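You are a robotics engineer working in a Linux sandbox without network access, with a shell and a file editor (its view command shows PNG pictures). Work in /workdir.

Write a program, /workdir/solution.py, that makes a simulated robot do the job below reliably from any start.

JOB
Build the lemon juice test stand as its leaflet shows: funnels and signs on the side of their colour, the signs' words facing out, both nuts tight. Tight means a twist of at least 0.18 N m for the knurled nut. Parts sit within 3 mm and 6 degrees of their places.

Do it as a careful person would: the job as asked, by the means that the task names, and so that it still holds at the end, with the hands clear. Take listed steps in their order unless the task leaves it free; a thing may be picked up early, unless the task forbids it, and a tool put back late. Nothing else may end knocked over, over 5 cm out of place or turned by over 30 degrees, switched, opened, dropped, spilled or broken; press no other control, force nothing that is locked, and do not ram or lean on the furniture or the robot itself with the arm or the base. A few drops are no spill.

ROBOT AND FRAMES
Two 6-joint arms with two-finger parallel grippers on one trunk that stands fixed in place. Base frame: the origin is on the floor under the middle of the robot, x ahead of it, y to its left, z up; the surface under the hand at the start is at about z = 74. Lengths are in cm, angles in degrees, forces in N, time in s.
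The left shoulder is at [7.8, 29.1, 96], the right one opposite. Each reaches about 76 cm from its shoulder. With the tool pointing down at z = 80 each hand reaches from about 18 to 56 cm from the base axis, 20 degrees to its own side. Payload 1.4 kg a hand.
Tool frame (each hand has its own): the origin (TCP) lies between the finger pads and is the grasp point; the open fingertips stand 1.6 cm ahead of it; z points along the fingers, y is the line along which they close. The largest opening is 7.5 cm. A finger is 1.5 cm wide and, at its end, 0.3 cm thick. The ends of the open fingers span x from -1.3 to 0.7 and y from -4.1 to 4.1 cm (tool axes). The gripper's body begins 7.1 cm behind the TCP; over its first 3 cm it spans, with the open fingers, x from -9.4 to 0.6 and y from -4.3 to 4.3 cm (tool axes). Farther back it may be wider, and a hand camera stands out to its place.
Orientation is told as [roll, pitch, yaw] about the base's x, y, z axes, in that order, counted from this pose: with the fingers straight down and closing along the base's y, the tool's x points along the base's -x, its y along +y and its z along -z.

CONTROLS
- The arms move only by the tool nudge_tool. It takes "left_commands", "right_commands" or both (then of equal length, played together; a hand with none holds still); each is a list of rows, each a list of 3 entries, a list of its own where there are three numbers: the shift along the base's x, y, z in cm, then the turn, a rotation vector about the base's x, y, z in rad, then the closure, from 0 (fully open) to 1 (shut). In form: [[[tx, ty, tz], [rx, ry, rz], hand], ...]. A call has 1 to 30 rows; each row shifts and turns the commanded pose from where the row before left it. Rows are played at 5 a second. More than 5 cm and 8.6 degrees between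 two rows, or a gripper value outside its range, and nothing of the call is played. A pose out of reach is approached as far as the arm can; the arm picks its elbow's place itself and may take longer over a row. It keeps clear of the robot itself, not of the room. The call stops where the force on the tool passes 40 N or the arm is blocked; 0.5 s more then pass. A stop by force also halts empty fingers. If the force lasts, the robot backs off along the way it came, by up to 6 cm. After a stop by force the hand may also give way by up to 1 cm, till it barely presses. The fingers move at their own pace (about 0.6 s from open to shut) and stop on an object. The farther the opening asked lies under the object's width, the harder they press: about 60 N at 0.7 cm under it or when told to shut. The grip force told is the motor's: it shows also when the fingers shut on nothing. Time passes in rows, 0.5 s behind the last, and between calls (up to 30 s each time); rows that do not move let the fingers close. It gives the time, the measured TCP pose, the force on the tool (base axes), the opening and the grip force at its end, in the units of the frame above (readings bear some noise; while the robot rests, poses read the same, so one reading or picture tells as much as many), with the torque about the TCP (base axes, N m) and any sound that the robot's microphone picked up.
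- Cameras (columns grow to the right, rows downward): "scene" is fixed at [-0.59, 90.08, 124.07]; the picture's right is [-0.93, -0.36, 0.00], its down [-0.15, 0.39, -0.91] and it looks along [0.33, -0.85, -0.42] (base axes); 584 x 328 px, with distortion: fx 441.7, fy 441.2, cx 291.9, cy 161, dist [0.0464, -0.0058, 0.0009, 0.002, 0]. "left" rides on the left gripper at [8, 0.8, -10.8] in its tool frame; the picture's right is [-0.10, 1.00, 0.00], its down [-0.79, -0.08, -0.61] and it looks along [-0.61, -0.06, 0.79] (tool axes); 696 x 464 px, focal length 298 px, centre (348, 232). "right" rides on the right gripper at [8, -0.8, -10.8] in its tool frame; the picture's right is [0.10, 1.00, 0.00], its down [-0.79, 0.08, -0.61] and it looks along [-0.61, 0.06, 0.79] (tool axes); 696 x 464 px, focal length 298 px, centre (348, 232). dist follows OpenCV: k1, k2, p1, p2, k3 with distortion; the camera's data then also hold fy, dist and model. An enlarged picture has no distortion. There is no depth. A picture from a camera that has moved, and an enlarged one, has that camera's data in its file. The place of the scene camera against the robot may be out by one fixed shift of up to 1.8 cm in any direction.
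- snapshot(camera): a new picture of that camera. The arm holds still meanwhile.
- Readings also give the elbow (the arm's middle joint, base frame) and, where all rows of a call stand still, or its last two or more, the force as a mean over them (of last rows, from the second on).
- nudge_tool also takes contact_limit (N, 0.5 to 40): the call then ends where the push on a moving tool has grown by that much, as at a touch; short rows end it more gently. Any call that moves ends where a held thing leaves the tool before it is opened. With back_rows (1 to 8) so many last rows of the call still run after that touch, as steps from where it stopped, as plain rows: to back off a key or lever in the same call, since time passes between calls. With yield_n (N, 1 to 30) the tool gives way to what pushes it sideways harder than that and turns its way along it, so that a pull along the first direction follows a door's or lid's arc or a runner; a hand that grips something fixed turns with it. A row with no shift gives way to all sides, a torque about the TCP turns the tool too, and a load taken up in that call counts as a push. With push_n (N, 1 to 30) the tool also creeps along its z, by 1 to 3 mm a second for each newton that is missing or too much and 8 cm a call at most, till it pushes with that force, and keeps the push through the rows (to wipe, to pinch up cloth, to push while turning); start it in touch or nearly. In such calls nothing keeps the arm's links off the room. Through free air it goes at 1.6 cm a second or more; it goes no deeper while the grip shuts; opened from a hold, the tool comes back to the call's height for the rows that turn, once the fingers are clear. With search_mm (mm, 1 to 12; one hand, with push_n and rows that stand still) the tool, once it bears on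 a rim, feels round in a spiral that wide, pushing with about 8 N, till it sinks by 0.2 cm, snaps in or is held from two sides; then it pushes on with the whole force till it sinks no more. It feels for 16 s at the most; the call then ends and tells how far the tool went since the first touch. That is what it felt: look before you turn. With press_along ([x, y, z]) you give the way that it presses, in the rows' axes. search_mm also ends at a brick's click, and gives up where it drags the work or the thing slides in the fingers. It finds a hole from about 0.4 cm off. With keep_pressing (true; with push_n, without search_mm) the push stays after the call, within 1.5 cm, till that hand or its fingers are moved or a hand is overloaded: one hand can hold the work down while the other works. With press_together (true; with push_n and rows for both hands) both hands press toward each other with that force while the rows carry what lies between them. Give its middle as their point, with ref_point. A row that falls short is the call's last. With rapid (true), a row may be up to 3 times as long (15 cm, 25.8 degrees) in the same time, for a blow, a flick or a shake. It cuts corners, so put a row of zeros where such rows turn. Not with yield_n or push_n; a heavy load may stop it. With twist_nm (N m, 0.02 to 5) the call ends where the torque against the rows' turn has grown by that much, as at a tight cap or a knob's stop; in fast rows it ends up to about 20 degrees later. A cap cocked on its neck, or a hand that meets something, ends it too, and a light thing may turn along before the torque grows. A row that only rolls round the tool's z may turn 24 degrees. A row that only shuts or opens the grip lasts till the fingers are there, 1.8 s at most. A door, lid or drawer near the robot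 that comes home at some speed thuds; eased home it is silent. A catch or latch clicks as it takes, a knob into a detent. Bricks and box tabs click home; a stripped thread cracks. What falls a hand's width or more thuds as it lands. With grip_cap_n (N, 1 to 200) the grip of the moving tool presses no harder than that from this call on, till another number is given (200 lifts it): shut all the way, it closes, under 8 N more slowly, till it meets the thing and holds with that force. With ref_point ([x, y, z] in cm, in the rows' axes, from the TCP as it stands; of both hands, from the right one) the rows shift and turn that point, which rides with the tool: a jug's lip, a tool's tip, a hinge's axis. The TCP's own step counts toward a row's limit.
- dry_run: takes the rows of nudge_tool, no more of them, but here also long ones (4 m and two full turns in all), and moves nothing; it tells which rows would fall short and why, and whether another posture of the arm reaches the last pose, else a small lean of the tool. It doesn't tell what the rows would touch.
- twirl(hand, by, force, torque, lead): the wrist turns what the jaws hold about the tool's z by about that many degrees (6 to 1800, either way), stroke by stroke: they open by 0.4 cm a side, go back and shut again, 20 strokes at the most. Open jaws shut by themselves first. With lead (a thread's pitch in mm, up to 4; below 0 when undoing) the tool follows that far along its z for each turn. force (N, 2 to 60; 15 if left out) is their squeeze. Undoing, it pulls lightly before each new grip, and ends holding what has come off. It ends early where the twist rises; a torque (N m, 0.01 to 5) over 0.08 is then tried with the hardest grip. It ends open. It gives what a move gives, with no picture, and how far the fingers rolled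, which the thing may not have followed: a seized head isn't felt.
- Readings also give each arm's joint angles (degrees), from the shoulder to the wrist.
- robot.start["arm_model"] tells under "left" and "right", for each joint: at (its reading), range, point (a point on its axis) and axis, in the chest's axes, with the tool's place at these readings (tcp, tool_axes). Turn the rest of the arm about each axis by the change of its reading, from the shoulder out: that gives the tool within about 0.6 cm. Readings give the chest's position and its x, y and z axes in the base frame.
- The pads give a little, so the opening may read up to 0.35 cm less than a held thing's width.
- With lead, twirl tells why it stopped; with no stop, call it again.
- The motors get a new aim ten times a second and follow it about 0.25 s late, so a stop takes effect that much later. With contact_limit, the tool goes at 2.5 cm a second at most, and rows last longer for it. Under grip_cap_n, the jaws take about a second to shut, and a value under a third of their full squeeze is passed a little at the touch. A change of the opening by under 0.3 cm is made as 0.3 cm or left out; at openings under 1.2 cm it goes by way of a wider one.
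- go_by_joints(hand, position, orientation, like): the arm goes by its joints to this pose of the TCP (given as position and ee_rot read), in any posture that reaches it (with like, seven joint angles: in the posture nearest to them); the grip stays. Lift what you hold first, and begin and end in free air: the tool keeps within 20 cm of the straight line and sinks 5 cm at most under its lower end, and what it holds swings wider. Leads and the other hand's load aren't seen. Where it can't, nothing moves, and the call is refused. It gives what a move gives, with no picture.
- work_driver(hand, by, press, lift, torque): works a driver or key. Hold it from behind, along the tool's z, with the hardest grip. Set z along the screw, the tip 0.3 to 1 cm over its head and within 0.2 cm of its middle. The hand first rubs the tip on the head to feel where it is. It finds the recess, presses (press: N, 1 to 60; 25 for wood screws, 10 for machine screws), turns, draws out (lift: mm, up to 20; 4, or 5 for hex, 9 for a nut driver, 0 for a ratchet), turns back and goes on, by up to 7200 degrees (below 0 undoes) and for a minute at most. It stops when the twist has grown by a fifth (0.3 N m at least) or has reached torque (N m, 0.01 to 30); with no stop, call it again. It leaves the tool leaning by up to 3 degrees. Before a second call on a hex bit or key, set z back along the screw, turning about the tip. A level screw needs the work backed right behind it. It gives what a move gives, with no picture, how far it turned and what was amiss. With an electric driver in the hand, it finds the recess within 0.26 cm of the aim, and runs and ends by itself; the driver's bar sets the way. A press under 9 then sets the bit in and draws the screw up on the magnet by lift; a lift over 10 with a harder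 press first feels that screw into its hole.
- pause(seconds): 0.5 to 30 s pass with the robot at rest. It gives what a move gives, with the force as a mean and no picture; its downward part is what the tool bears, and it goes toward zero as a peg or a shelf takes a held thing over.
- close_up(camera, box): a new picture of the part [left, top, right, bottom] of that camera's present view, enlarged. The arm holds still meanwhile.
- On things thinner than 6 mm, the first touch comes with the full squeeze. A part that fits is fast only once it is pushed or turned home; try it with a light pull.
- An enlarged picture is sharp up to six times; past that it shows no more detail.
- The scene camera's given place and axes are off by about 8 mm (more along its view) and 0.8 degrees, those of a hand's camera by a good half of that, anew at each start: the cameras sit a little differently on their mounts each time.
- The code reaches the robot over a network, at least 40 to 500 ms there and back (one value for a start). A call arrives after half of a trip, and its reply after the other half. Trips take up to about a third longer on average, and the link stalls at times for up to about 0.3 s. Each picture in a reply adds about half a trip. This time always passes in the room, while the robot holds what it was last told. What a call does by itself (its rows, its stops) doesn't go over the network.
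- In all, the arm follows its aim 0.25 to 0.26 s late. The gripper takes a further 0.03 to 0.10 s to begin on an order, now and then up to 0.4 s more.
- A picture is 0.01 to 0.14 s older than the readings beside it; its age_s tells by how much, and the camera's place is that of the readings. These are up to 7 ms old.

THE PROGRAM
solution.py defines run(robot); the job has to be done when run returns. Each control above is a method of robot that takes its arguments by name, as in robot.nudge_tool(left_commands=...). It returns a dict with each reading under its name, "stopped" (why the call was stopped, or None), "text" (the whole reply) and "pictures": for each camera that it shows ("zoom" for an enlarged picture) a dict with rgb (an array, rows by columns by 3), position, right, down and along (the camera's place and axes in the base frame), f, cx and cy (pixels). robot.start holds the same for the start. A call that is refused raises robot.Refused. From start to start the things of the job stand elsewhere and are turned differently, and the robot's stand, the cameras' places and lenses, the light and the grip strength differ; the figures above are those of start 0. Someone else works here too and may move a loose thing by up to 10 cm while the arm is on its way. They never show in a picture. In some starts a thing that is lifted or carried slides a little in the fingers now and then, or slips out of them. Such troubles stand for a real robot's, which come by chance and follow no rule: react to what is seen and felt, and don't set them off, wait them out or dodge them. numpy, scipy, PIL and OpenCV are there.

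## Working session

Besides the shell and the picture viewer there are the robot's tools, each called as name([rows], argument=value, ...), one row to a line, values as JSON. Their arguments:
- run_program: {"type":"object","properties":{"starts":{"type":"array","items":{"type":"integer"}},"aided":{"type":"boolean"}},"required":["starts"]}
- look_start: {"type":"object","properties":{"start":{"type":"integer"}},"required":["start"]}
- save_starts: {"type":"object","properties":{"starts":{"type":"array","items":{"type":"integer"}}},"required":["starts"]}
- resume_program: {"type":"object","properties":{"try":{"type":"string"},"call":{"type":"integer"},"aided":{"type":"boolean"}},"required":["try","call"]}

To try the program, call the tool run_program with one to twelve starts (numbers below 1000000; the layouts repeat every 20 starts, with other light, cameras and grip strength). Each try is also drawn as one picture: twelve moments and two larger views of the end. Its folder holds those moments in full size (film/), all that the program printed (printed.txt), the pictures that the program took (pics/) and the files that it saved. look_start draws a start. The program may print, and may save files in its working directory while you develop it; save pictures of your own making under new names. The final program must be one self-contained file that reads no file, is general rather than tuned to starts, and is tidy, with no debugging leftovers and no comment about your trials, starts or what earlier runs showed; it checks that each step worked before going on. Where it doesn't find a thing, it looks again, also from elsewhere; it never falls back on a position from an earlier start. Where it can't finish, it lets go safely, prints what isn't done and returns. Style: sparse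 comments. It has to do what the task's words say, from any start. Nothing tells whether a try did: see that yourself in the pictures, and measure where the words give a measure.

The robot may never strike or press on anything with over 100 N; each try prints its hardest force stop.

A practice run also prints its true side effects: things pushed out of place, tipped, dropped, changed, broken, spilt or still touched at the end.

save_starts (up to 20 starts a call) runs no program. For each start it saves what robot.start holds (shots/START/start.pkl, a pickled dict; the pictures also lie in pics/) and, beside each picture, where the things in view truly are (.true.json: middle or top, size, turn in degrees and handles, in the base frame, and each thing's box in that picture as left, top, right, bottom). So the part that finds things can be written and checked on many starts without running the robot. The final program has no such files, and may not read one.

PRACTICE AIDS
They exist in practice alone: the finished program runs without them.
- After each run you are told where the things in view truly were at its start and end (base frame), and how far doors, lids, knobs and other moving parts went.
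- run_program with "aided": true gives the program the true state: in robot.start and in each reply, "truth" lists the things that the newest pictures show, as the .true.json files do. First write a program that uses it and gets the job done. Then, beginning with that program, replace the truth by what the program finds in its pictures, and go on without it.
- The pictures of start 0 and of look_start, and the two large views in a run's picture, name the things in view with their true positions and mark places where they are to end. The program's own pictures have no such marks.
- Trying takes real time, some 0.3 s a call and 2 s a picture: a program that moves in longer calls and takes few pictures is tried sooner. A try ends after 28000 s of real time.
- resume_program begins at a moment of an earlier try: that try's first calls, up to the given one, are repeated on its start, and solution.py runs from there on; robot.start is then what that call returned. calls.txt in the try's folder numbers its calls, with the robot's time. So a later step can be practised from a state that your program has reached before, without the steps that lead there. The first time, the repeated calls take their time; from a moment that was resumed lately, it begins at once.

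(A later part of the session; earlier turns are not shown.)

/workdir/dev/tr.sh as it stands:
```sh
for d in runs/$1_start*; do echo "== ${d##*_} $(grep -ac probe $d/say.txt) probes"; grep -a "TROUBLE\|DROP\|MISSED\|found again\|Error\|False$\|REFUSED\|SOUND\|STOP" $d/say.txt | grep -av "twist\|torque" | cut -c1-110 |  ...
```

run_program(starts=[251,252,333,254,255,256,257,258,259,260,271,268])

```text
start 251: the program ran to its end; ended at 2247 s after 1069 calls; force stops 0; side effects: none; picture: runs/068_start251/film.png
truly, at the start (base frame, cm): marble slab middle [58.0, -1.2, 75.1], turned 80.0 degrees; funnel bridge middle [41.0, 0.0, 74.6], turned -95.0 degrees; square post middle [61.7, 33.3, 81.4], turned -93.0 degrees; test glass middle [30.5, -6.9, 77.8], turned -15.0 degrees; blue sign middle [55.5, 25.6, 77.7], turned -93.0 degrees; blue funnel middle [71.3, -45.9, 76.7], turned 121.0 degrees; pip sieve middle [50.5, -24.3, 75.6], turned -109.0 degrees; reamer cone middle [31.7, -15.3, 76.7], turned -78.0 degrees; square post middle [61.3, 26.1, 81.4], turned -93.0 degrees; test glass middle [76.3, 28.4, 77.8], turned -35.0 degrees; red sign middle [55.9, 34.4, 77.7], turned -93.0 degrees; red funnel middle [65.0, -30.8, 76.7], turned 86.0 degrees; pip sieve middle [45.6, -47.4, 75.6], turned 3.0 degrees; reamer cone middle [37.8, -30.0, 76.7], turned 153.0 degrees; knurled nut middle [41.1, 17.7, 74.8], turned -1.0 degrees; knurled nut middle [39.2, 35.1, 74.8], turned 98.0 degrees
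truly, at the end (base frame, cm): marble slab middle [58.0, -1.2, 75.1], turned 80.0 degrees; funnel bridge middle [57.1, -1.1, 87.0], turned -100.0 degrees; square post middle [54.8, -13.3, 81.6], turned -103.0 degrees; test glass middle [58.0, 4.1, 79.3], turned 22.0 degrees; blue sign middle [60.3, -12.6, 77.5], turned 80.0 degrees; blue funnel middle [57.2, -6.4, 87.9], turned 78.0 degrees; pip sieve middle [57.8, 4.0, 91.2], turned -10.0 degrees; reamer cone middle [57.8, 4.0, 92.7], turned -10.0 degrees; square post middle [59.1, 11.3, 81.6], turned -102.0 degrees; test glass middle [56.0, -6.1, 79.3], turned -73.0 degrees; red sign middle [64.0, 8.8, 77.5], turned 80.0 degrees; red funnel middle [58.8, 3.8, 87.9], turned 79.0 degrees; pip sieve middle [56.4, -6.3, 91.2], turned -11.0 degrees; reamer cone middle [56.4, -6.2, 92.7], turned 169.0 degrees; knurled nut middle [59.1, 11.3, 88.4], turned -41.0 degrees; knurled nut middle [54.8, -13.3, 88.4], turned -9.0 degrees
The stand is built.

start 252: the program ran to its end; ended at 1876 s after 946 calls; force stops 0; side effects: none; picture: runs/068_start252/film.png
truly, at the start (base frame, cm): marble slab middle [53.2, -4.1, 75.1], turned -82.0 degrees; funnel bridge middle [40.1, -5.6, 74.6], turned -90.0 degrees; square post middle [53.8, 27.1, 81.4], turned -79.0 degrees; test glass middle [68.5, 37.5, 77.8], turned -29.0 degrees; blue sign middle [49.7, 18.1, 77.7], turned -79.0 degrees; blue funnel middle [72.2, -43.9, 76.7], turned 67.0 degrees; pip sieve middle [50.3, -40.1, 75.6], turned -23.0 degrees; reamer cone middle [31.5, -8.8, 76.7], turned -2.0 degrees; square post middle [55.2, 20.0, 81.4], turned -79.0 degrees; test glass middle [50.0, 38.3, 77.8], turned 62.0 degrees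; red sign middle [48.0, 26.7, 77.7], turned -79.0 degrees; red funnel middle [64.6, -30.0, 76.7], turned -109.0 degrees; pip sieve middle [37.3, -43.4, 75.6], turned 157.0 degrees; reamer cone middle [36.9, -25.3, 76.7], turned 122.0 degrees; knurled nut middle [41.0, 12.9, 74.8], turned -76.0 degrees; knurled nut middle [38.1, 18.8, 74.8], turned -146.0 degrees
truly, at the end (base frame, cm): marble slab middle [53.2, -4.1, 75.1], turned -82.0 degrees; funnel bridge middle [54.1, -4.0, 87.0], turned -82.0 degrees; square post middle [52.5, 8.3, 81.6], turned -84.0 degrees; test glass middle [53.6, 1.2, 79.3], turned -67.0 degrees; blue sign middle [47.6, 6.0, 77.5], turned -82.0 degrees; blue funnel middle [52.6, 1.0, 87.9], turned -81.0 degrees; pip sieve middle [55.0, -9.1, 91.2], turned 8.0 degrees; reamer cone middle [55.1, -9.1, 92.7], turned 8.0 degrees; square post middle [55.9, -16.3, 81.6], turned -174.0 degrees; test glass middle [55.0, -9.2, 79.3], turned 9.0 degrees; red sign middle [50.5, -15.4, 77.5], turned -81.0 degrees; red funnel middle [54.0, -9.2, 87.9], turned -82.0 degrees; pip sieve middle [53.6, 1.1, 91.2], turned -172.0 degrees; reamer cone middle [53.6, 1.1, 92.7], turned -171.0 degrees; knurled nut middle [55.9, -16.3, 88.4], turned -138.0 degrees; knurled nut middle [52.5, 8.3, 88.4], turned -172.0 degrees
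The stand is built.

start 333: the program ran to its end; ended at 2804 s after 1234 calls; force stops 0; side effects: none; picture: runs/068_start333/film.png
truly, at the start (base frame, cm): marble slab middle [63.7, 3.2, 75.1], turned 94.0 degrees; funnel bridge middle [47.8, 8.5, 74.6], turned -77.0 degrees; square post middle [65.9, 32.9, 81.4], turned -93.0 degrees; test glass middle [42.6, 30.5, 77.8], turned 28.0 degrees; blue sign middle [59.7, 25.2, 77.7], turned -93.0 degrees; blue funnel middle [68.9, -35.6, 76.7], turned 107.0 degrees; pip sieve middle [52.6, -24.9, 75.6], turned -69.0 degrees; reamer cone middle [45.6, -13.4, 76.7], turned -91.0 degrees; square post middle [65.5, 25.7, 81.4], turned -93.0 degrees; test glass middle [52.3, 35.1, 77.8], turned -139.0 degrees; red sign middle [60.1, 34.0, 77.7], turned -93.0 degrees; red funnel middle [67.7, -22.1, 76.7], turned 124.0 degrees; pip sieve middle [52.7, -43.4, 75.6], turned 151.0 degrees; reamer cone middle [35.3, -4.6, 76.7], turned -138.0 degrees; knurled nut middle [52.6, 27.6, 74.8], turned -127.0 degrees; knurled nut middle [42.7, 43.1, 74.8], turned -141.0 degrees
truly, at the end (base frame, cm): marble slab middle [63.7, 3.2, 75.1], turned 94.0 degrees; funnel bridge middle [62.8, 3.1, 87.0], turned -87.0 degrees; square post middle [63.5, -9.3, 81.6], turned -179.0 degrees; test glass middle [63.0, -2.0, 79.3], turned 2.0 degrees; blue sign middle [68.6, -7.3, 77.5], turned 94.0 degrees; blue funnel middle [64.0, -1.9, 87.9], turned 96.0 degrees; pip sieve middle [62.3, 8.4, 91.2], turned 3.0 degrees; reamer cone middle [62.3, 8.4, 92.7], turned 3.0 degrees; square post middle [61.9, 15.7, 81.6], turned -89.0 degrees; test glass middle [62.4, 8.3, 79.3], turned -164.0 degrees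; red sign middle [67.2, 14.3, 77.5], turned 93.0 degrees; red funnel middle [63.3, 8.5, 87.9], turned 96.0 degrees; pip sieve middle [63.2, -2.1, 91.2], turned -177.0 degrees; reamer cone middle [63.2, -2.0, 92.7], turned -177.0 degrees; knurled nut middle [61.9, 15.7, 88.4], turned -170.0 degrees; knurled nut middle [63.5, -9.3, 88.4], turned 110.0 degrees
The stand is built.

start 254: the program ran to its end; ended at 2138 s after 874 calls; force stops 0; side effects: none; picture: runs/068_start254/film.png
truly, at the start (base frame, cm): marble slab middle [41.5, -2.4, 75.1], turned -91.0 degrees; funnel bridge middle [30.5, -3.7, 74.6], turned -90.0 degrees; square post middle [51.6, 30.0, 81.4], turned -99.0 degrees; test glass middle [26.0, 15.2, 77.8], turned -179.0 degrees; blue sign middle [44.6, 23.1, 77.7], turned -99.0 degrees; blue funnel middle [61.4, -40.5, 76.7], turned 179.0 degrees; pip sieve middle [34.5, -25.9, 75.6], turned -113.0 degrees; reamer cone middle [54.2, -5.6, 76.7], turned 87.0 degrees; square post middle [50.5, 22.9, 81.4], turned -99.0 degrees; test glass middle [29.4, 34.8, 77.8], turned -97.0 degrees; red sign middle [46.1, 31.8, 77.7], turned -99.0 degrees; red funnel middle [50.6, -26.9, 76.7], turned 89.0 degrees; pip sieve middle [33.4, -46.8, 75.6], turned 117.0 degrees; reamer cone middle [22.9, -10.4, 76.7], turned -73.0 degrees; knurled nut middle [29.5, 22.9, 74.8], turned -105.0 degrees; knurled nut middle [44.5, 44.1, 74.8], turned -76.0 degrees
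truly, at the end (base frame, cm): marble slab middle [41.5, -2.4, 75.1], turned -91.0 degrees; funnel bridge middle [42.6, -2.4, 87.0], turned -91.0 degrees; square post middle [42.8, 10.1, 81.6], turned -93.0 degrees; test glass middle [42.4, -7.6, 79.3], turned 134.0 degrees; blue sign middle [37.6, 8.6, 77.5], turned -91.0 degrees; blue funnel middle [41.7, 3.0, 87.9], turned -93.0 degrees; pip sieve middle [42.6, -7.6, 91.2], turned -92.0 degrees; reamer cone middle [42.6, -7.6, 92.7], turned 88.0 degrees; square post middle [42.3, -14.8, 81.6], turned -93.0 degrees; test glass middle [42.6, 2.9, 79.3], turned -143.0 degrees; red sign middle [37.1, -13.0, 77.5], turned -92.0 degrees; red funnel middle [41.6, -7.6, 87.9], turned -87.0 degrees; pip sieve middle [42.5, 2.9, 91.2], turned -93.0 degrees; reamer cone middle [42.5, 2.9, 92.7], turned 88.0 degrees; knurled nut middle [42.3, -14.8, 88.4], turned 81.0 degrees; knurled nut middle [42.8, 10.0, 88.4], turned 160.0 degrees
The stand is built.

start 255: the program ran to its end; ended at 2084 s after 1051 calls; force stops 0; side effects: none; picture: runs/068_start255/film.png
truly, at the start (base frame, cm): marble slab middle [58.6, -1.8, 75.1], turned -90.0 degrees; funnel bridge middle [38.8, -3.0, 74.6], turned -91.0 degrees; square post middle [64.9, 31.2, 81.4], turned -98.0 degrees; test glass middle [41.4, 31.2, 77.8], turned 77.0 degrees; blue sign middle [58.1, 24.0, 77.7], turned -98.0 degrees; blue funnel middle [65.4, -44.0, 76.7], turned -26.0 degrees; pip sieve middle [47.1, -26.5, 75.6], turned -74.0 degrees; reamer cone middle [35.6, -28.9, 76.7], turned -111.0 degrees; square post middle [64.0, 24.0, 81.4], turned -98.0 degrees; test glass middle [51.6, 27.7, 77.8], turned -79.0 degrees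; red sign middle [59.3, 32.8, 77.7], turned -98.0 degrees; red funnel middle [62.8, -26.6, 76.7], turned 96.0 degrees; pip sieve middle [45.3, -40.5, 75.6], turned 86.0 degrees; reamer cone middle [35.1, -38.7, 76.7], turned -136.0 degrees; knurled nut middle [45.1, -6.9, 74.8], turned 65.0 degrees; knurled nut middle [31.0, -5.6, 74.8], turned -174.0 degrees
truly, at the end (base frame, cm): marble slab middle [58.6, -1.8, 75.1], turned -90.0 degrees; funnel bridge middle [59.5, -1.8, 87.0], turned -90.0 degrees; square post middle [59.6, 10.7, 81.6], turned -92.0 degrees; test glass middle [59.6, 3.3, 79.3], turned 48.0 degrees; blue sign middle [54.3, 8.9, 77.5], turned -90.0 degrees; blue funnel middle [58.7, 3.4, 87.9], turned -90.0 degrees; pip sieve middle [59.4, -7.1, 91.2], turned -90.0 degrees; reamer cone middle [59.4, -7.1, 92.7], turned -90.0 degrees; square post middle [59.6, -14.4, 81.6], turned 178.0 degrees; test glass middle [59.7, -7.1, 79.3], turned -137.0 degrees; red sign middle [54.5, -12.7, 77.5], turned -90.0 degrees; red funnel middle [58.6, -7.1, 87.9], turned -89.0 degrees; pip sieve middle [59.7, 3.4, 91.2], turned 179.0 degrees; reamer cone middle [59.7, 3.3, 92.7], turned -1.0 degrees; knurled nut middle [59.7, -14.4, 88.4], turned 17.0 degrees; knurled nut middle [59.6, 10.7, 88.4], turned -175.0 degrees
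The stand is built.

start 256: the program ran to its end; ended at 1913 s after 907 calls; force stops 0; side effects: none; picture: runs/068_start256/film.png
truly, at the start (base frame, cm): marble slab middle [49.2, 11.6, 75.1], turned -87.0 degrees; funnel bridge middle [32.5, 11.2, 74.6], turned -88.0 degrees; square post middle [50.5, 40.8, 81.4], turned -91.0 degrees; test glass middle [22.4, 17.8, 77.8], turned 78.0 degrees; blue sign middle [44.6, 32.8, 77.7], turned -91.0 degrees; blue funnel middle [57.2, -27.9, 76.7], turned 72.0 degrees; pip sieve middle [34.6, -16.1, 75.6], turned 25.0 degrees; reamer cone middle [22.7, 3.8, 76.7], turned 164.0 degrees; square post middle [50.4, 33.6, 81.4], turned -91.0 degrees; test glass middle [37.7, 37.9, 77.8], turned 58.0 degrees; red sign middle [44.7, 41.6, 77.7], turned -91.0 degrees; red funnel middle [51.1, -12.1, 76.7], turned -99.0 degrees; pip sieve middle [34.7, -30.5, 75.6], turned 97.0 degrees; reamer cone middle [24.2, -19.1, 76.7], turned 15.0 degrees; knurled nut middle [28.9, 51.6, 74.8], turned -150.0 degrees; knurled nut middle [56.4, 40.4, 74.8], turned -71.0 degrees
truly, at the end (base frame, cm): marble slab middle [49.2, 11.6, 75.1], turned -87.0 degrees; funnel bridge middle [50.2, 11.7, 87.0], turned -87.0 degrees; square post middle [49.6, 24.1, 81.6], turned -90.0 degrees; test glass middle [50.4, 6.5, 79.3], turned -25.0 degrees; blue sign middle [44.6, 22.1, 77.5], turned -87.0 degrees; blue funnel middle [49.1, 16.7, 87.9], turned -88.0 degrees; pip sieve middle [50.6, 6.5, 91.2], turned 93.0 degrees; reamer cone middle [50.6, 6.6, 92.7], turned 93.0 degrees; square post middle [50.9, -0.8, 81.6], turned -89.0 degrees; test glass middle [50.0, 16.9, 79.3], turned 30.0 degrees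; red sign middle [45.6, 0.7, 77.5], turned -87.0 degrees; red funnel middle [49.6, 6.5, 87.9], turned -89.0 degrees; pip sieve middle [50.0, 16.8, 91.2], turned -177.0 degrees; reamer cone middle [50.0, 16.8, 92.7], turned 92.0 degrees; knurled nut middle [49.6, 24.1, 88.4], turned 27.0 degrees; knurled nut middle [50.9, -0.8, 88.4], turned -171.0 degrees
The stand is built.

start 257: the program ran to its end; ended at 1863 s after 983 calls; force stops 0; side effects: none; picture: runs/068_start257/film.png
truly, at the start (base frame, cm): marble slab middle [51.7, -1.5, 75.1], turned -95.0 degrees; funnel bridge middle [33.4, -1.1, 74.6], turned 76.0 degrees; square post middle [53.3, 29.4, 81.4], turned -94.0 degrees; test glass middle [57.8, 41.5, 77.8], turned 97.0 degrees; blue sign middle [46.9, 21.8, 77.7], turned -94.0 degrees; blue funnel middle [57.2, -36.8, 76.7], turned -97.0 degrees; pip sieve middle [40.0, -26.0, 75.6], turned -72.0 degrees; reamer cone middle [29.6, -21.2, 76.7], turned -116.0 degrees; square post middle [52.8, 22.2, 81.4], turned -94.0 degrees; test glass middle [30.6, 31.3, 77.8], turned -173.0 degrees; red sign middle [47.6, 30.6, 77.7], turned -94.0 degrees; red funnel middle [55.6, -24.0, 76.7], turned -106.0 degrees; pip sieve middle [41.4, -43.9, 75.6], turned -159.0 degrees; reamer cone middle [55.2, -48.5, 76.7], turned 119.0 degrees; knurled nut middle [41.0, 17.3, 74.8], turned 141.0 degrees; knurled nut middle [63.9, 39.2, 74.8], turned 81.0 degrees
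truly, at the end (base frame, cm): marble slab middle [51.7, -1.5, 75.1], turned -95.0 degrees; funnel bridge middle [52.7, -1.7, 87.0], turned 85.0 degrees; square post middle [53.8, 10.8, 81.6], turned -97.0 degrees; test glass middle [53.1, 3.6, 79.3], turned 47.0 degrees; blue sign middle [48.5, 9.5, 77.5], turned -95.0 degrees; blue funnel middle [52.3, 3.6, 87.9], turned -95.0 degrees; pip sieve middle [52.4, -6.9, 91.2], turned -96.0 degrees; reamer cone middle [52.4, -6.9, 92.7], turned -96.0 degrees; square post middle [51.7, -14.1, 81.6], turned 173.0 degrees; test glass middle [52.3, -6.8, 79.3], turned -163.0 degrees; red sign middle [46.6, -12.0, 77.5], turned -95.0 degrees; red funnel middle [51.4, -6.8, 87.9], turned -95.0 degrees; pip sieve middle [53.3, 3.6, 91.2], turned 175.0 degrees; reamer cone middle [53.3, 3.6, 92.7], turned 175.0 degrees; knurled nut middle [51.7, -14.1, 88.4], turned 61.0 degrees; knurled nut middle [53.8, 10.8, 88.4], turned 14.0 degrees
The stand is built.

start 258: the program ran to its end; ended at 1929 s after 929 calls; force stops 0; side effects: none; picture: runs/068_start258/film.png
truly, at the start (base frame, cm): marble slab middle [48.4, 1.6, 75.1], turned -91.0 degrees; funnel bridge middle [33.3, 3.9, 74.6], turned -97.0 degrees; square post middle [52.6, 32.9, 81.4], turned -93.0 degrees; test glass middle [28.0, 22.7, 77.8], turned 75.0 degrees; blue sign middle [46.3, 25.3, 77.7], turned -93.0 degrees; blue funnel middle [64.9, -39.6, 76.7], turned -104.0 degrees; pip sieve middle [38.1, -22.4, 75.6], turned -90.0 degrees; reamer cone middle [46.0, -31.5, 76.7], turned 104.0 degrees; square post middle [52.2, 25.7, 81.4], turned -93.0 degrees; test glass middle [38.7, 22.8, 77.8], turned -106.0 degrees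; red sign middle [46.9, 34.1, 77.7], turned -93.0 degrees; red funnel middle [52.2, -19.4, 76.7], turned -89.0 degrees; pip sieve middle [41.3, -41.0, 75.6], turned 98.0 degrees; reamer cone middle [27.9, -15.6, 76.7], turned -140.0 degrees; knurled nut middle [29.9, 43.2, 74.8], turned 101.0 degrees; knurled nut middle [33.8, 33.2, 74.8], turned -10.0 degrees
truly, at the end (base frame, cm): marble slab middle [48.4, 1.6, 75.1], turned -91.0 degrees; funnel bridge middle [49.3, 1.6, 87.0], turned -91.0 degrees; square post middle [49.6, 14.0, 81.6], turned -93.0 degrees; test glass middle [49.4, 6.8, 79.3], turned 90.0 degrees; blue sign middle [44.4, 12.4, 77.5], turned -90.0 degrees; blue funnel middle [48.5, 6.8, 87.9], turned -90.0 degrees; pip sieve middle [49.4, -3.6, 91.2], turned -92.0 degrees; reamer cone middle [49.4, 6.9, 92.7], turned 180.0 degrees; square post middle [49.2, -10.9, 81.6], turned 177.0 degrees; test glass middle [49.3, -3.6, 79.3], turned -136.0 degrees; red sign middle [44.0, -9.1, 77.5], turned -91.0 degrees; red funnel middle [48.4, -3.6, 87.9], turned -90.0 degrees; pip sieve middle [49.4, 6.8, 91.2], turned 89.0 degrees; reamer cone middle [49.5, -3.6, 92.7], turned 179.0 degrees; knurled nut middle [49.6, 14.0, 88.4], turned -94.0 degrees; knurled nut middle [49.2, -10.9, 88.4], turned -125.0 degrees
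The stand is built.

start 259: the program ran to its end; ended at 1842 s after 1017 calls; force stops 0; side effects: none; picture: runs/068_start259/film.png
truly, at the start (base frame, cm): marble slab middle [54.9, 7.7, 75.1], turned -85.0 degrees; funnel bridge middle [43.1, 7.7, 74.6], turned -91.0 degrees; square post middle [61.0, 39.3, 81.4], turned -111.0 degrees; test glass middle [72.7, 42.4, 77.8], turned -79.0 degrees; blue sign middle [52.7, 33.9, 77.7], turned -111.0 degrees; blue funnel middle [64.9, -34.3, 76.7], turned 176.0 degrees; pip sieve middle [49.3, -15.6, 75.6], turned -96.0 degrees; reamer cone middle [38.4, -33.7, 76.7], turned 50.0 degrees; square post middle [58.4, 32.6, 81.4], turned -111.0 degrees; test glass middle [42.9, 43.0, 77.8], turned 63.0 degrees; red sign middle [55.9, 42.1, 77.7], turned -111.0 degrees; red funnel middle [61.6, -15.7, 76.7], turned -90.0 degrees; pip sieve middle [49.4, -31.5, 75.6], turned -80.0 degrees; reamer cone middle [36.3, -11.2, 76.7], turned 170.0 degrees; knurled nut middle [34.9, 4.0, 74.8], turned 48.0 degrees; knurled nut middle [34.0, 33.6, 74.8], turned -13.0 degrees
truly, at the end (base frame, cm): marble slab middle [54.9, 7.7, 75.1], turned -85.0 degrees; funnel bridge middle [55.9, 7.8, 87.0], turned -85.0 degrees; square post middle [54.8, 20.2, 81.6], turned -178.0 degrees; test glass middle [55.4, 13.0, 79.3], turned -60.0 degrees; blue sign middle [49.8, 18.1, 77.5], turned -85.0 degrees; blue funnel middle [54.6, 13.0, 87.9], turned -86.0 degrees; pip sieve middle [56.5, 2.7, 91.2], turned -85.0 degrees; reamer cone middle [55.5, 13.2, 92.7], turned 95.0 degrees; square post middle [57.0, -4.7, 81.6], turned -178.0 degrees; test glass middle [56.4, 2.7, 79.3], turned 21.0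 degrees; red sign middle [51.7, -3.5, 77.5], turned -85.0 degrees; red funnel middle [55.5, 2.6, 87.9], turned -85.0 degrees; pip sieve middle [55.5, 13.1, 91.2], turned 5.0 degrees; reamer cone middle [56.5, 2.8, 92.7], turned -175.0 degrees; knurled nut middle [57.0, -4.7, 88.4], turned -22.0 degrees; knurled nut middle [54.9, 20.2, 88.4], turned 56.0 degrees
The stand is built.

start 260: the program ran to its end; ended at 1650 s after 822 calls; force stops 0; side effects: none; picture: runs/068_start260/film.png
truly, at the start (base frame, cm): marble slab middle [44.0, 4.0, 75.1], turned -101.0 degrees; funnel bridge middle [30.9, 4.5, 74.6], turned -90.0 degrees; square post middle [52.0, 36.6, 81.4], turned -79.0 degrees; test glass middle [27.8, 44.2, 77.8], turned -43.0 degrees; blue sign middle [47.8, 27.7, 77.7], turned -79.0 degrees; blue funnel middle [66.7, -37.2, 76.7], turned -74.0 degrees; pip sieve middle [36.3, -21.1, 75.6], turned 177.0 degrees; reamer cone middle [21.5, 0.7, 76.7], turned 163.0 degrees; square post middle [53.3, 29.5, 81.4], turned -79.0 degrees; test glass middle [27.2, 35.1, 77.8], turned 159.0 degrees; red sign middle [46.1, 36.3, 77.7], turned -79.0 degrees; red funnel middle [53.4, -21.8, 76.7], turned -118.0 degrees; pip sieve middle [30.1, -34.3, 75.6], turned -23.0 degrees; reamer cone middle [40.6, -33.1, 76.7], turned -130.0 degrees; knurled nut middle [35.6, 23.3, 74.8], turned -103.0 degrees; knurled nut middle [23.8, 7.9, 74.8], turned 1.0 degrees
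truly, at the end (base frame, cm): marble slab middle [44.0, 4.0, 75.1], turned -101.0 degrees; funnel bridge middle [45.0, 3.8, 87.0], turned -101.0 degrees; square post middle [47.3, 16.0, 81.6], turned -103.0 degrees; test glass middle [45.9, 8.9, 79.3], turned -100.0 degrees; blue sign middle [41.9, 15.3, 77.5], turned -101.0 degrees; blue funnel middle [45.0, 9.2, 87.9], turned -103.0 degrees; pip sieve middle [44.0, -1.1, 91.2], turned -101.0 degrees; reamer cone middle [43.9, -1.1, 92.7], turned 80.0 degrees; square post middle [42.7, -8.5, 81.6], turned -103.0 degrees; test glass middle [44.0, -1.3, 79.3], turned 103.0 degrees; red sign middle [37.9, -5.8, 77.5], turned -101.0 degrees; red funnel middle [43.1, -1.0, 87.9], turned -101.0 degrees; pip sieve middle [45.9, 9.1, 91.2], turned -11.0 degrees; reamer cone middle [46.0, 9.2, 92.7], turned -101.0 degrees; knurled nut middle [47.3, 16.0, 88.4], turned 116.0 degrees; knurled nut middle [42.7, -8.5, 88.4], turned 7.0 degrees
The stand is built.

start 271: the program ran to its end; ended at 2108 s after 1060 calls; force stops 0; side effects: none; picture: runs/068_start271/film.png
truly, at the start (base frame, cm): marble slab middle [58.0, -1.2, 75.1], turned 80.0 degrees; funnel bridge middle [41.0, 0.0, 74.6], turned -95.0 degrees; square post middle [61.7, 33.3, 81.4], turned -93.0 degrees; test glass middle [30.5, -6.9, 77.8], turned -15.0 degrees; blue sign middle [55.5, 25.6, 77.7], turned -93.0 degrees; blue funnel middle [71.3, -45.9, 76.7], turned 121.0 degrees; pip sieve middle [50.5, -24.3, 75.6], turned -109.0 degrees; reamer cone middle [31.7, -15.3, 76.7], turned -78.0 degrees; square post middle [61.3, 26.1, 81.4], turned -93.0 degrees; test glass middle [76.3, 28.4, 77.8], turned -35.0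 degrees; red sign middle [55.9, 34.4, 77.7], turned -93.0 degrees; red funnel middle [65.0, -30.8, 76.7], turned 86.0 degrees; pip sieve middle [45.6, -47.4, 75.6], turned 3.0 degrees; reamer cone middle [37.8, -30.0, 76.7], turned 153.0 degrees; knurled nut middle [41.1, 17.7, 74.8], turned -1.0 degrees; knurled nut middle [39.2, 35.1, 74.8], turned 98.0 degrees
truly, at the end (base frame, cm): marble slab middle [58.0, -1.2, 75.1], turned 80.0 degrees; funnel bridge middle [57.1, -1.1, 87.0], turned -100.0 degrees; square post middle [54.8, -13.3, 81.6], turned -103.0 degrees; test glass middle [57.8, 4.1, 79.3], turned 22.0 degrees; blue sign middle [60.3, -12.6, 77.5], turned 80.0 degrees; blue funnel middle [57.0, -6.5, 87.9], turned 78.0 degrees; pip sieve middle [57.8, 3.9, 91.2], turned -11.0 degrees; reamer cone middle [57.8, 3.9, 92.7], turned -11.0 degrees; square post middle [59.1, 11.3, 81.6], turned -102.0 degrees; test glass middle [56.1, -6.1, 79.3], turned -43.0 degrees; red sign middle [64.0, 8.7, 77.5], turned 80.0 degrees; red funnel middle [58.8, 3.8, 87.9], turned 80.0 degrees; pip sieve middle [56.0, -6.4, 91.2], turned -10.0 degrees; reamer cone middle [56.0, -6.3, 92.7], turned 170.0 degrees; knurled nut middle [59.1, 11.3, 88.4], turned -16.0 degrees; knurled nut middle [54.8, -13.3, 88.4], turned -16.0 degrees
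The stand is built.

start 268: the program ran to its end; ended at 1779 s after 917 calls; force stops 0; side effects: none; picture: runs/068_start268/film.png
truly, at the start (base frame, cm): marble slab middle [52.3, 8.3, 75.1], turned 99.0 degrees; funnel bridge middle [34.4, -13.3, 74.6], turned -86.0 degrees; square post middle [60.2, 44.1, 81.4], turned -71.0 degrees; test glass middle [36.0, 23.8, 77.8], turned -20.0 degrees; blue sign middle [57.4, 34.6, 77.7], turned -71.0 degrees; blue funnel middle [61.4, -30.3, 76.7], turned -100.0 degrees; pip sieve middle [48.9, -15.7, 75.6], turned -67.0 degrees; reamer cone middle [54.3, -40.4, 76.7], turned 140.0 degrees; square post middle [62.6, 37.3, 81.4], turned -71.0 degrees; test glass middle [75.6, 30.8, 77.8], turned 94.0 degrees; red sign middle [54.4, 42.9, 77.7], turned -71.0 degrees; red funnel middle [61.6, -15.5, 76.7], turned -93.0 degrees; pip sieve middle [48.5, -28.7, 75.6], turned -90.0 degrees; reamer cone middle [72.0, -27.0, 76.7], turned -92.0 degrees; knurled nut middle [45.0, 47.9, 74.8], turned -156.0 degrees; knurled nut middle [35.5, 30.9, 74.8], turned 5.0 degrees
truly, at the end (base frame, cm): marble slab middle [52.3, 8.3, 75.1], turned 99.0 degrees; funnel bridge middle [51.3, 8.1, 87.0], turned -81.0 degrees; square post middle [53.1, -4.2, 81.6], turned -84.0 degrees; test glass middle [50.4, 13.4, 79.3], turned -13.0 degrees; blue sign middle [58.0, -1.7, 77.5], turned 98.0 degrees; blue funnel middle [53.1, 3.2, 87.9], turned 99.0 degrees; pip sieve middle [50.6, 13.4, 91.2], turned -81.0 degrees; reamer cone middle [52.3, 3.1, 92.7], turned -172.0 degrees; square post middle [49.4, 20.5, 81.6], turned -84.0 degrees; test glass middle [52.0, 3.1, 79.3], turned 58.0 degrees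; red sign middle [54.8, 19.6, 77.5], turned 99.0 degrees; red funnel middle [51.5, 13.5, 87.9], turned 100.0 degrees; pip sieve middle [52.3, 3.1, 91.2], turned -82.0 degrees; reamer cone middle [50.7, 13.5, 92.7], turned -81.0 degrees; knurled nut middle [53.1, -4.2, 88.4], turned 103.0 degrees; knurled nut middle [49.4, 20.5, 88.4], turned 40.0 degrees
The stand is built.
```

```bash
cd /workdir && mkdir -p /tmp/src_068 && cp src/*.py /tmp/src_068/ && cat /tmp/a.txt | cut -c1-220; cat dev/q3.py; python3 dev/q3.py 056; python3 dev/q3.py 057; sh dev/tr.sh 068
```

```text
runs/061_start221 {'left': 1.55, 'right': 1.0} OK [] 18 [ 19.5  92.  -59.   51. ] [ 0.25 -0.33  5.48  0.19 -0.34  4.97] 17
  true  leaf 1.77/0.00 red  0.92/0.44 blue 0.91/0.46 cone 0.92/0.48 cone 0.88/0.41 siev 0.64/0.64 siev 0.63/0.63 nut 0.76/0.49 nut 0.73/0.66 glas 0.75/0.46 glas 0.64/0.51
  false cone 0.39/0.11 cone 0.36/0.26 siev 0.41/0.20 glas 0.38/0.15
runs/061_start223 {'left': 1.55, 'right': 1.0} OK [] 17 [ 28.5  99.5 -59.   51. ] [ 0.2  -0.34  5.34  0.15 -0.28  5.06] 25
  true  leaf 1.81/0.00 red  0.93/0.55 blue 0.92/0.45 cone 0.92/0.55 cone 0.92/0.49 siev 0.70/0.58 siev 0.66/0.56 nut 0.73/0.74 nut 0.60/0.58 glas 0.87/0.46 glas 0.81/0.46
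  false cone 0.33/0.17 siev 0.38/0.14 siev 0.35/0.24 glas 0.38/0.18 glas 0.36/0.22
runs/061_start224 {'left': 1.55, 'right': 1.0} OK [] 18 [ 18.   89.  -53.5  56.5] [ 0.19 -0.26  5.42  0.22 -0.27  5.06] 88
  true  leaf 1.87/0.00 red  0.94/0.52 blue 0.94/0.50 cone 0.88/0.57 cone 0.86/0.62 siev 0.69/0.59 siev 0.65/0.53 nut 0.76/0.49 nut 0.73/0.70 glas 0.76/0.46 glas 0.66/0.46
  false cone 0.31/0.26 siev 0.46/0.17 glas 0.39/0.14 glas 0.37/0.17
runs/061_start226 {'left': 1.55, 'right': 1.0} OK [] 18 [ 20.   92.  -58.5  51. ] [ 0.2  -0.25  5.3   0.16 -0.26  4.93] 51
  true  leaf 1.72/0.00 red  0.92/0.50 blue 0.90/0.50 cone 0.93/0.60 cone 0.90/0.38 siev 0.70/0.61 siev 0.63/0.51 nut 0.74/0.50 nut 0.72/0.49 glas 0.78/0.42 glas 0.69/0.38
  false cone 0.35/0.27 siev 0.33/0.15 glas 0.46/0.18 glas 0.44/0.19
runs/061_start227 {'left': 1.0, 'right': 1.55} OK [] 18 [ 23.5  94.5 -52.5  58. ] [ 0.18 -0.26  4.98  0.17 -0.26  5.39] 24
  true  leaf 1.87/0.00 red  0.93/0.56 blue 0.91/0.54 cone 0.89/0.49 cone 0.86/0.54 siev 0.69/0.57 siev 0.64/0.65 nut 0.68/0.59 nut 0.48/0.55 glas 0.73/0.49 glas 0.65/0.47
  false cone 0.32/0.27 cone 0.31/0.21 siev 0.64/0.13 siev 0.43/0.14 glas 0.36/0.17 glas 0.35/0.19
runs/061_start228 {'left': 1.0, 'right': 1.55} OK [] 18 [ 27.5  99.  -48.   61.5] [ 0.17 -0.27  5.    0.2  -0.29  5.42] 25
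  true  leaf 1.83/0.00 red  0.90/0.42 blue 0.89/0.47 cone 0.91/0.55 cone 0.89/0.56 cone 0.36/0.54 siev 0.66/0.52 siev 0.64/0.62 nut 0.70/0.59 nut 0.48/0.60 glas 0.93/0.44 glas 0.79/0.45
  false cone 0.32/0.19 siev 0.44/0.12 siev 0.31/0.17 glas 0.56/0.22 glas 0.44/0.28
runs/061_start229 {'left': 1.0, 'right': 1.55} OK [] 18 [ 24.5  97.  -49.   61. ] [ 0.18 -0.27  5.04  0.22 -0.3   5.34] 30
  true  leaf 1.75/0.00 red  0.94/0.58 blue 0.93/0.47 cone 0.85/0.69 cone 0.83/0.56 siev 0.70/0.76 siev 0.68/0.74 nut 0.71/0.55 nut 0.68/0.56 glas 0.67/0.56 glas 0.67/0.53
  false cone 0.32/0.10 siev 0.42/0.13 siev 0.33/0.20 glas 0.44/0.14 glas 0.34/0.14
runs/061_start293 {'left': 1.0, 'right': 1.55} OK [] 17 [ 33.5 104.5 -53.5  56. ] [ 0.19 -0.32  5.02  0.24 -0.37  5.37] 21
  true  leaf 1.86/0.00 red  0.95/0.51 blue 0.94/0.56 cone 0.90/0.54 cone 0.90/0.55 siev 0.72/0.62 siev 0.68/0.43 nut 0.74/0.55 nut 0.58/0.52 glas 0.91/0.43 glas 0.89/0.43
  false siev 0.36/0.15 glas 0.54/0.25 glas 0.42/0.15
runs/061_start230 {'left': 1.5, 'right': 1.5} OK [] 18 [ 22.5  94.  -43.5  66. ] [ 0.19 -0.31  5.36  0.2  -0.32  5.3 ] 21
  true  leaf 1.90/0.00 red  0.94/0.60 blue 0.92/0.46 cone 0.89/0.60 cone 0.87/0.58 siev 0.68/0.53 siev 0.67/0.69 nut 0.76/0.63 nut 0.71/0.72 glas 0.94/0.42 glas 0.75/0.44
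  false siev 0.38/0.13 siev 0.34/0.12 glas 0.64/0.19 glas 0.51/0.19
runs/061_start232 {'left': 1.5, 'right': 1.5} OK [] 18 [ 28.5  99.5 -59.   50.5] [ 0.17 -0.28  5.24  0.14 -0.25  5.2 ] 21
  true  leaf 1.83/0.00 red  0.94/0.38 blue 0.91/0.56 cone 0.92/0.63 cone 0.89/0.52 siev 0.71/0.59 siev 0.68/0.60 nut 0.75/0.72 nut 0.73/0.61 glas 0.97/0.48 glas 0.93/0.53
  false siev 0.59/0.25 siev 0.40/0.11 glas 0.58/0.20 glas 0.56/0.29
runs/061_start237 {'left': 1.5, 'right': 1.5} OK [] 18 [ 24.5  95.5 -58.5  51.5] [ 0.36 -0.4   5.32  0.2  -0.33  5.34] 25
  true  leaf 1.83/0.00 red  0.93/0.45 blue 0.90/0.41 cone 0.90/0.50 cone 0.87/0.61 cone 0.37/0.30 siev 0.70/0.67 siev 0.69/0.58 nut 0.74/0.58 nut 0.62/0.50 glas 0.93/0.38 glas 0.83/0.37
  false cone 0.32/0.13 siev 0.45/0.13 siev 0.39/0.21 glas 0.56/0.20 glas 0.48/0.22
runs/055_start164 {'left': 1.5, 'right': 1.5} OK [] 18 [ 18.   89.5 -53.5  56.5] [ 0.17 -0.24  5.    0.21 -0.29  5.16] 47
  true  leaf 1.84/0.00 red  0.93/0.48 blue 0.94/0.48 cone 0.93/0.63 cone 0.89/0.59 siev 0.71/0.59 siev 0.65/0.60 nut 0.77/0.63 nut 0.76/0.76 glas 0.84/0.46 glas 0.77/0.48
  false siev 0.50/0.16 siev 0.33/0.19 glas 0.37/0.19 glas 0.31/0.14
# true offsets (base axes, mm) from the slab's nominal places at each checkpoint
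import pickle,glob,sys,numpy as np
tot={}
for d in sum([sorted(glob.glob(f'runs/{int(a):03d}_start*')) for a in sys.argv[1:]],[]):
    L=pickle.load(open(d+'/log.pkl','rb'));cks={int(f.split('ck_')[1][:4]):f.split('_')[-1][:-4] for f in glob.glob(d+'/ck_*')};last={};slab=None;out=[]
    for c,l in enumerate(L):
        for t in (l and l[2].get('truth')) or []:
            if 'slab' in t['name']: slab=t
            k={87.0:'B',87.9:'F',91.2:'S',92.7:'C'}.get(t['centre'][2])
            if slab and k:
                a=np.radians(slab['yaw']);R=np.array([[np.cos(a),-np.sin(a)],[np.sin(a),np.cos(a)]]);p=np.array(t['centre'][:2])
                if k=='F': b=np.radians(t['yaw']);p=p+.93*np.array([-np.sin(b),np.cos(b)])
                s=0 if k=='B' else np.sign((R.T@(p-slab['centre'][:2]))[0]);last[k,s]=10*(p-slab['centre'][:2]-R@[5.2*s,1])
        n=cks.get(c,'')
        if n[:4] in('funn','siev','cone'):
            s=int(n.lstrip('funelsivco'));out.append(n+' '+' '.join(f'{k}{last[k,s][0]:+.1f},{last[k,s][1]:+.1f}' for k in 'FSC' if (k,s) in last))
            for k in 'FSC':
                if (k,s) in last: tot.setdefault((n[:4],k),[]).append(np.hypot(*last[k,s]))
    if out and '-q' not in sys.argv: print(d[5:],'B',last.get(('B',0),np.zeros(2)).round(1),' | '.join(o for o in out if o[0]!='f'))
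for k,v in tot.items(): print(k,len(v),np.round([np.mean(v),np.max(v)],2))
056_start176 B [0.  0.5] sieve1 F+0.6,-0.1 S+1.3,+0.4 C+4.3,-1.6 | sieve-1 F+1.0,+1.0 S+1.7,+0.5 | cone1 F+0.6,-0.1 S+1.3,-0.6 C+1.3,-1.6 | cone-1 F+1.0,+0.0 S+0.7,-0.5 C+0.7,-0.5
056_start177 B [-1.  -1.1] sieve1 F+0.8,+0.0 S+0.6,+0.7 | sieve-1 F-0.2,-1.6 S+1.5,-1.9 | cone1 F+0.8,+0.0 S+0.6,+0.7 C+0.6,+0.7 | cone-1 F-0.2,-0.6 S+0.5,+0.1 C+1.5,+0.1
056_start178 B [0.  0.2] sieve1 F+1.2,+1.0 S+1.9,+1.2 | sieve-1 F+0.4,+1.2 S+1.1,+1.2 | cone1 F+0.2,+1.0 S+0.9,+2.2 C+0.9,+2.2 | cone-1 F+0.4,+1.2 S+1.1,+2.2 C+1.1,+2.2
056_start179 B [0.  0.1] sieve1 F+0.8,-0.1 S+1.5,-0.1 | sieve-1 F+0.8,+1.0 S+1.6,+0.3 | cone1 F+0.8,-0.3 S+0.5,-2.1 C+1.5,-2.1 | cone-1 F-0.2,-0.0 S+0.6,-0.7 C+0.6,-0.7
056_start180 B [0.2 0.9] sieve1 F-0.8,+1.2 S-0.9,+2.0 C+1.1,+1.0 | sieve-1 F-0.6,+0.9 S-0.7,+1.9 | cone1 F+0.2,+1.0 S-0.9,+2.0 C-0.9,+2.0 | cone-1 F-0.6,+0.9 S-0.7,+1.9 C+0.3,+1.9
056_start181 B [ 0.  -0.5] sieve1 F+0.5,+0.4 S+2.3,-0.6 | sieve-1 F+0.0,+0.2 S+0.7,-0.5 | cone1 F+0.5,+0.4 S+1.3,-0.6 C+1.3,-0.6 | cone-1 F-1.0,-2.0 S-2.3,-1.5 C-2.3,-2.5
056_start182 B [-1.  -0.3] sieve1 F-0.1,-1.1 S+1.7,-0.4 | sieve-1 F+0.7,+0.0 S+1.4,-0.2 C+2.4,-0.2 | cone1 F-0.1,-1.1 S+1.7,-1.4 C+1.7,-1.4 | cone-1 F+0.7,+0.0 S+1.4,-0.2 C+1.4,-0.2
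056_start183 B [-0.7  1.6] sieve1 F+0.7,+1.3 S+1.7,+1.0 | sieve-1 F-0.1,+1.4 S+0.9,+1.1 | cone1 F+0.7,+1.3 S+1.7,+1.0 C+1.7,+1.0 | cone-1 F-0.1,+1.5 S-0.1,+3.1 C-0.1,+3.1
('funn', 'F') 16 [1.02 1.93]
('siev', 'F') 16 [1.08 1.59]
('siev', 'S') 16 [1.71 2.45]
('siev', 'C') 3 [2.81 4.58]
('cone', 'F') 16 [1.01 2.2 ]
('cone', 'S') 16 [1.78 3.13]
('cone', 'C') 16 [1.94 3.34]
('funn', 'S') 4 [27.35 70.58]
057_start184 B [-1.  -0.3] sieve1 F+0.5,-0.1 S+1.2,+0.6 | sieve-1 F-0.9,+0.0 S-0.2,+0.7 | cone1 F+0.5,+0.8 S+1.2,+0.6 C+1.2,-0.4 | cone-1 F-0.9,+0.0 S-0.2,+0.7 C+0.8,-0.3
057_start185 B [-0.7 -0.2] sieve1 F+0.6,+0.5 S+1.6,+0.4 | sieve-1 F+0.1,+1.0 S+1.0,+1.1 | cone1 F-0.4,+0.5 S+0.6,+0.4 C+0.6,+0.4 | cone-1 F+0.1,+1.0 S-0.0,+2.1 C+1.0,+2.1
057_start186 B [-1.   0.9] sieve1 F+0.8,+2.0 S+0.6,+1.7 | sieve-1 F-0.2,+1.3 S+0.5,+2.1 | cone1 F+0.8,+2.0 S+1.6,+1.7 C+0.6,+1.7 | cone-1 F-0.2,+2.1 S+0.5,+2.1 C+1.5,+2.1
057_start187 B [-0.7  0.4] sieve1 F+0.9,+1.0 S+0.9,+1.6 | sieve-1 F+0.6,+1.2 S+0.8,+1.2 C-2.2,+1.2 | cone1 F-1.1,+1.0 S-1.1,+1.6 C-1.1,+2.6 | cone-1 F-0.4,+1.2 S-0.2,+2.2 C-0.2,+2.2
057_start188 B [-0.1 -0.4] sieve1 F+0.8,-1.3 S+1.0,+0.2 | sieve-1 F+0.6,-0.5 S+1.7,-0.1 | cone1 F+0.8,-1.3 S+1.0,-0.8 C+1.0,-0.8 | cone-1 F+0.6,+0.5 S+1.7,+0.9 C+1.7,+0.9
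057_start189 B [ 0.1 -1.6] sieve1 F+1.2,-1.7 S+2.0,-2.2 | sieve-1 F+1.4,-1.5 S+2.3,-1.9 | cone1 F+0.2,-1.7 S-0.0,-1.2 C-0.0,-1.2 | cone-1 F-0.5,-1.6 S-0.7,-0.9 C-0.7,-0.9
057_start190 B [0.1 0. ] sieve1 F+0.8,-0.1 S+1.5,-0.2 | sieve-1 F+0.9,-0.5 S+0.6,-0.7 | cone1 F+0.8,-0.1 S+2.5,-0.2 C+2.5,-0.2 | cone-1 F+0.9,-0.5 S+0.6,+0.3 C+0.6,+0.3
057_start191 B [-0.2  1.3] sieve1 F+0.6,+1.3 S+0.8,+1.1 C+31.8,-35.9 | sieve-1 F+0.7,+0.2 S+1.9,+0.5 | cone1 F-1.4,+1.5 S-2.2,+2.1 C-2.2,+2.1 | cone-1 F-0.3,+0.1 S-0.1,-0.5 C+0.9,-0.5
057_start197 B [ 0.  -0.1] sieve1 F+1.8,+0.0 S+2.6,+0.7 | sieve-1 F+0.8,+0.3 S+1.5,+0.1 C+1.5,+0.1 | cone1 F-0.2,+0.0 S-1.4,-0.3 C-0.4,-0.3 | cone-1 F+0.8,+0.3 S+1.5,+0.1 C+1.5,+0.1
057_start203 B [-0.7  0.6] sieve1 F+0.7,+1.3 S+1.7,+1.0 C+3.7,+2.0 | sieve-1 F-0.1,+0.5 S+0.9,+1.1 | cone1 F+0.7,+0.3 S+1.7,+1.0 C+2.7,+1.0 | cone-1 F-0.1,+1.5 S+0.9,+2.1 C+0.9,+2.1
('funn', 'F') 20 [1.21 2.51]
('siev', 'F') 20 [1.23 2.2 ]
('siev', 'S') 20 [1.71 2.97]
('cone', 'F') 20 [1.18 2.2 ]
('cone', 'S') 20 [1.66 3.  ]
('cone', 'C') 20 [1.73 3.  ]
('funn', 'C') 2 [29.6  48.01]
('siev', 'C') 4 [14.06 48.01]
('funn', 'S') 2 [31.42 51.95]
== start251 16 probes
      1    STOP 168 stopped in row 6 (left hand): the arm was blocked; the commanded pose is now the measured one
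      1     TROUBLE the blue funnel is not where it was
      1     found again blue funnel 1.15 [ 71.71 -44.26  76.5 ] 0
      1     TROUBLE the sieve is not where it was
      1     found again sieve 1.13 [41.88  5.34 75.54] 0
== start252 16 probes
      1     TROUBLE the nut is not where it was
      1     found again nut 1.31 [38.98 13.32 74.96] 0
      1    STOP 685 stopped in row 8 (right hand): the held thing left the tool; the commanded pose is now the measure
      1     DROP red funnel [ 65.83 -31.02  78.43]
      1     TROUBLE the red funnel has slipped out
      1     found again red funnel 1.38 [ 60.47 -29.06  77.09] 45
== start254 15 probes
      1     TROUBLE the cone is not where it was
      1     found again cone 1.16 [ 21.92 -10.27  76.78] 0
      1     found again sieve 1.1 [ 38.32 -29.51  75.45] 0
      1    STOP 754 stopped in row 9 (right hand): the held thing left the tool; the commanded pose is now the measure
      1     DROP cone [53.94 -5.57 79.23]
      1     TROUBLE the cone has slipped out
      1     found again cone 1.05 [53.38 -5.58 76.75] 0
      1    STOP 777 stopped in row 8 (right hand): the held thing left the tool; the commanded pose is now the measure
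== start255 15 probes
== start256 18 probes
      1     TROUBLE the sieve is not where it was
      1     found again sieve 1.24 [ 34.56 -30.78  75.37] 0
== start257 15 probes
== start258 15 probes
      1    STOP 337 stopped in row 8 (left hand): the held thing left the tool; the commanded pose is now the measured
      1     DROP nut [32.87 33.96 76.48]
      1     TROUBLE the nut has slipped out
      1     found again nut 1.61 [32.94 34.13 74.75] 0
      1    STOP 364 stopped in row 29 (left hand): the held thing left the tool; the commanded pose is now the measure
      1     DROP nut [35.19  0.43 76.09]
      1     TROUBLE the nut has slipped out
      1     found again nut 1.35 [34.85  0.63 75.21] 0
== start259 15 probes
== start260 17 probes
== start268 15 probes
== start271 17 probes
      1     TROUBLE the bridge is not where it was
      1     found again bridge 1.19 [39.24 -6.18 74.56] 0
== start333 15 probes
```

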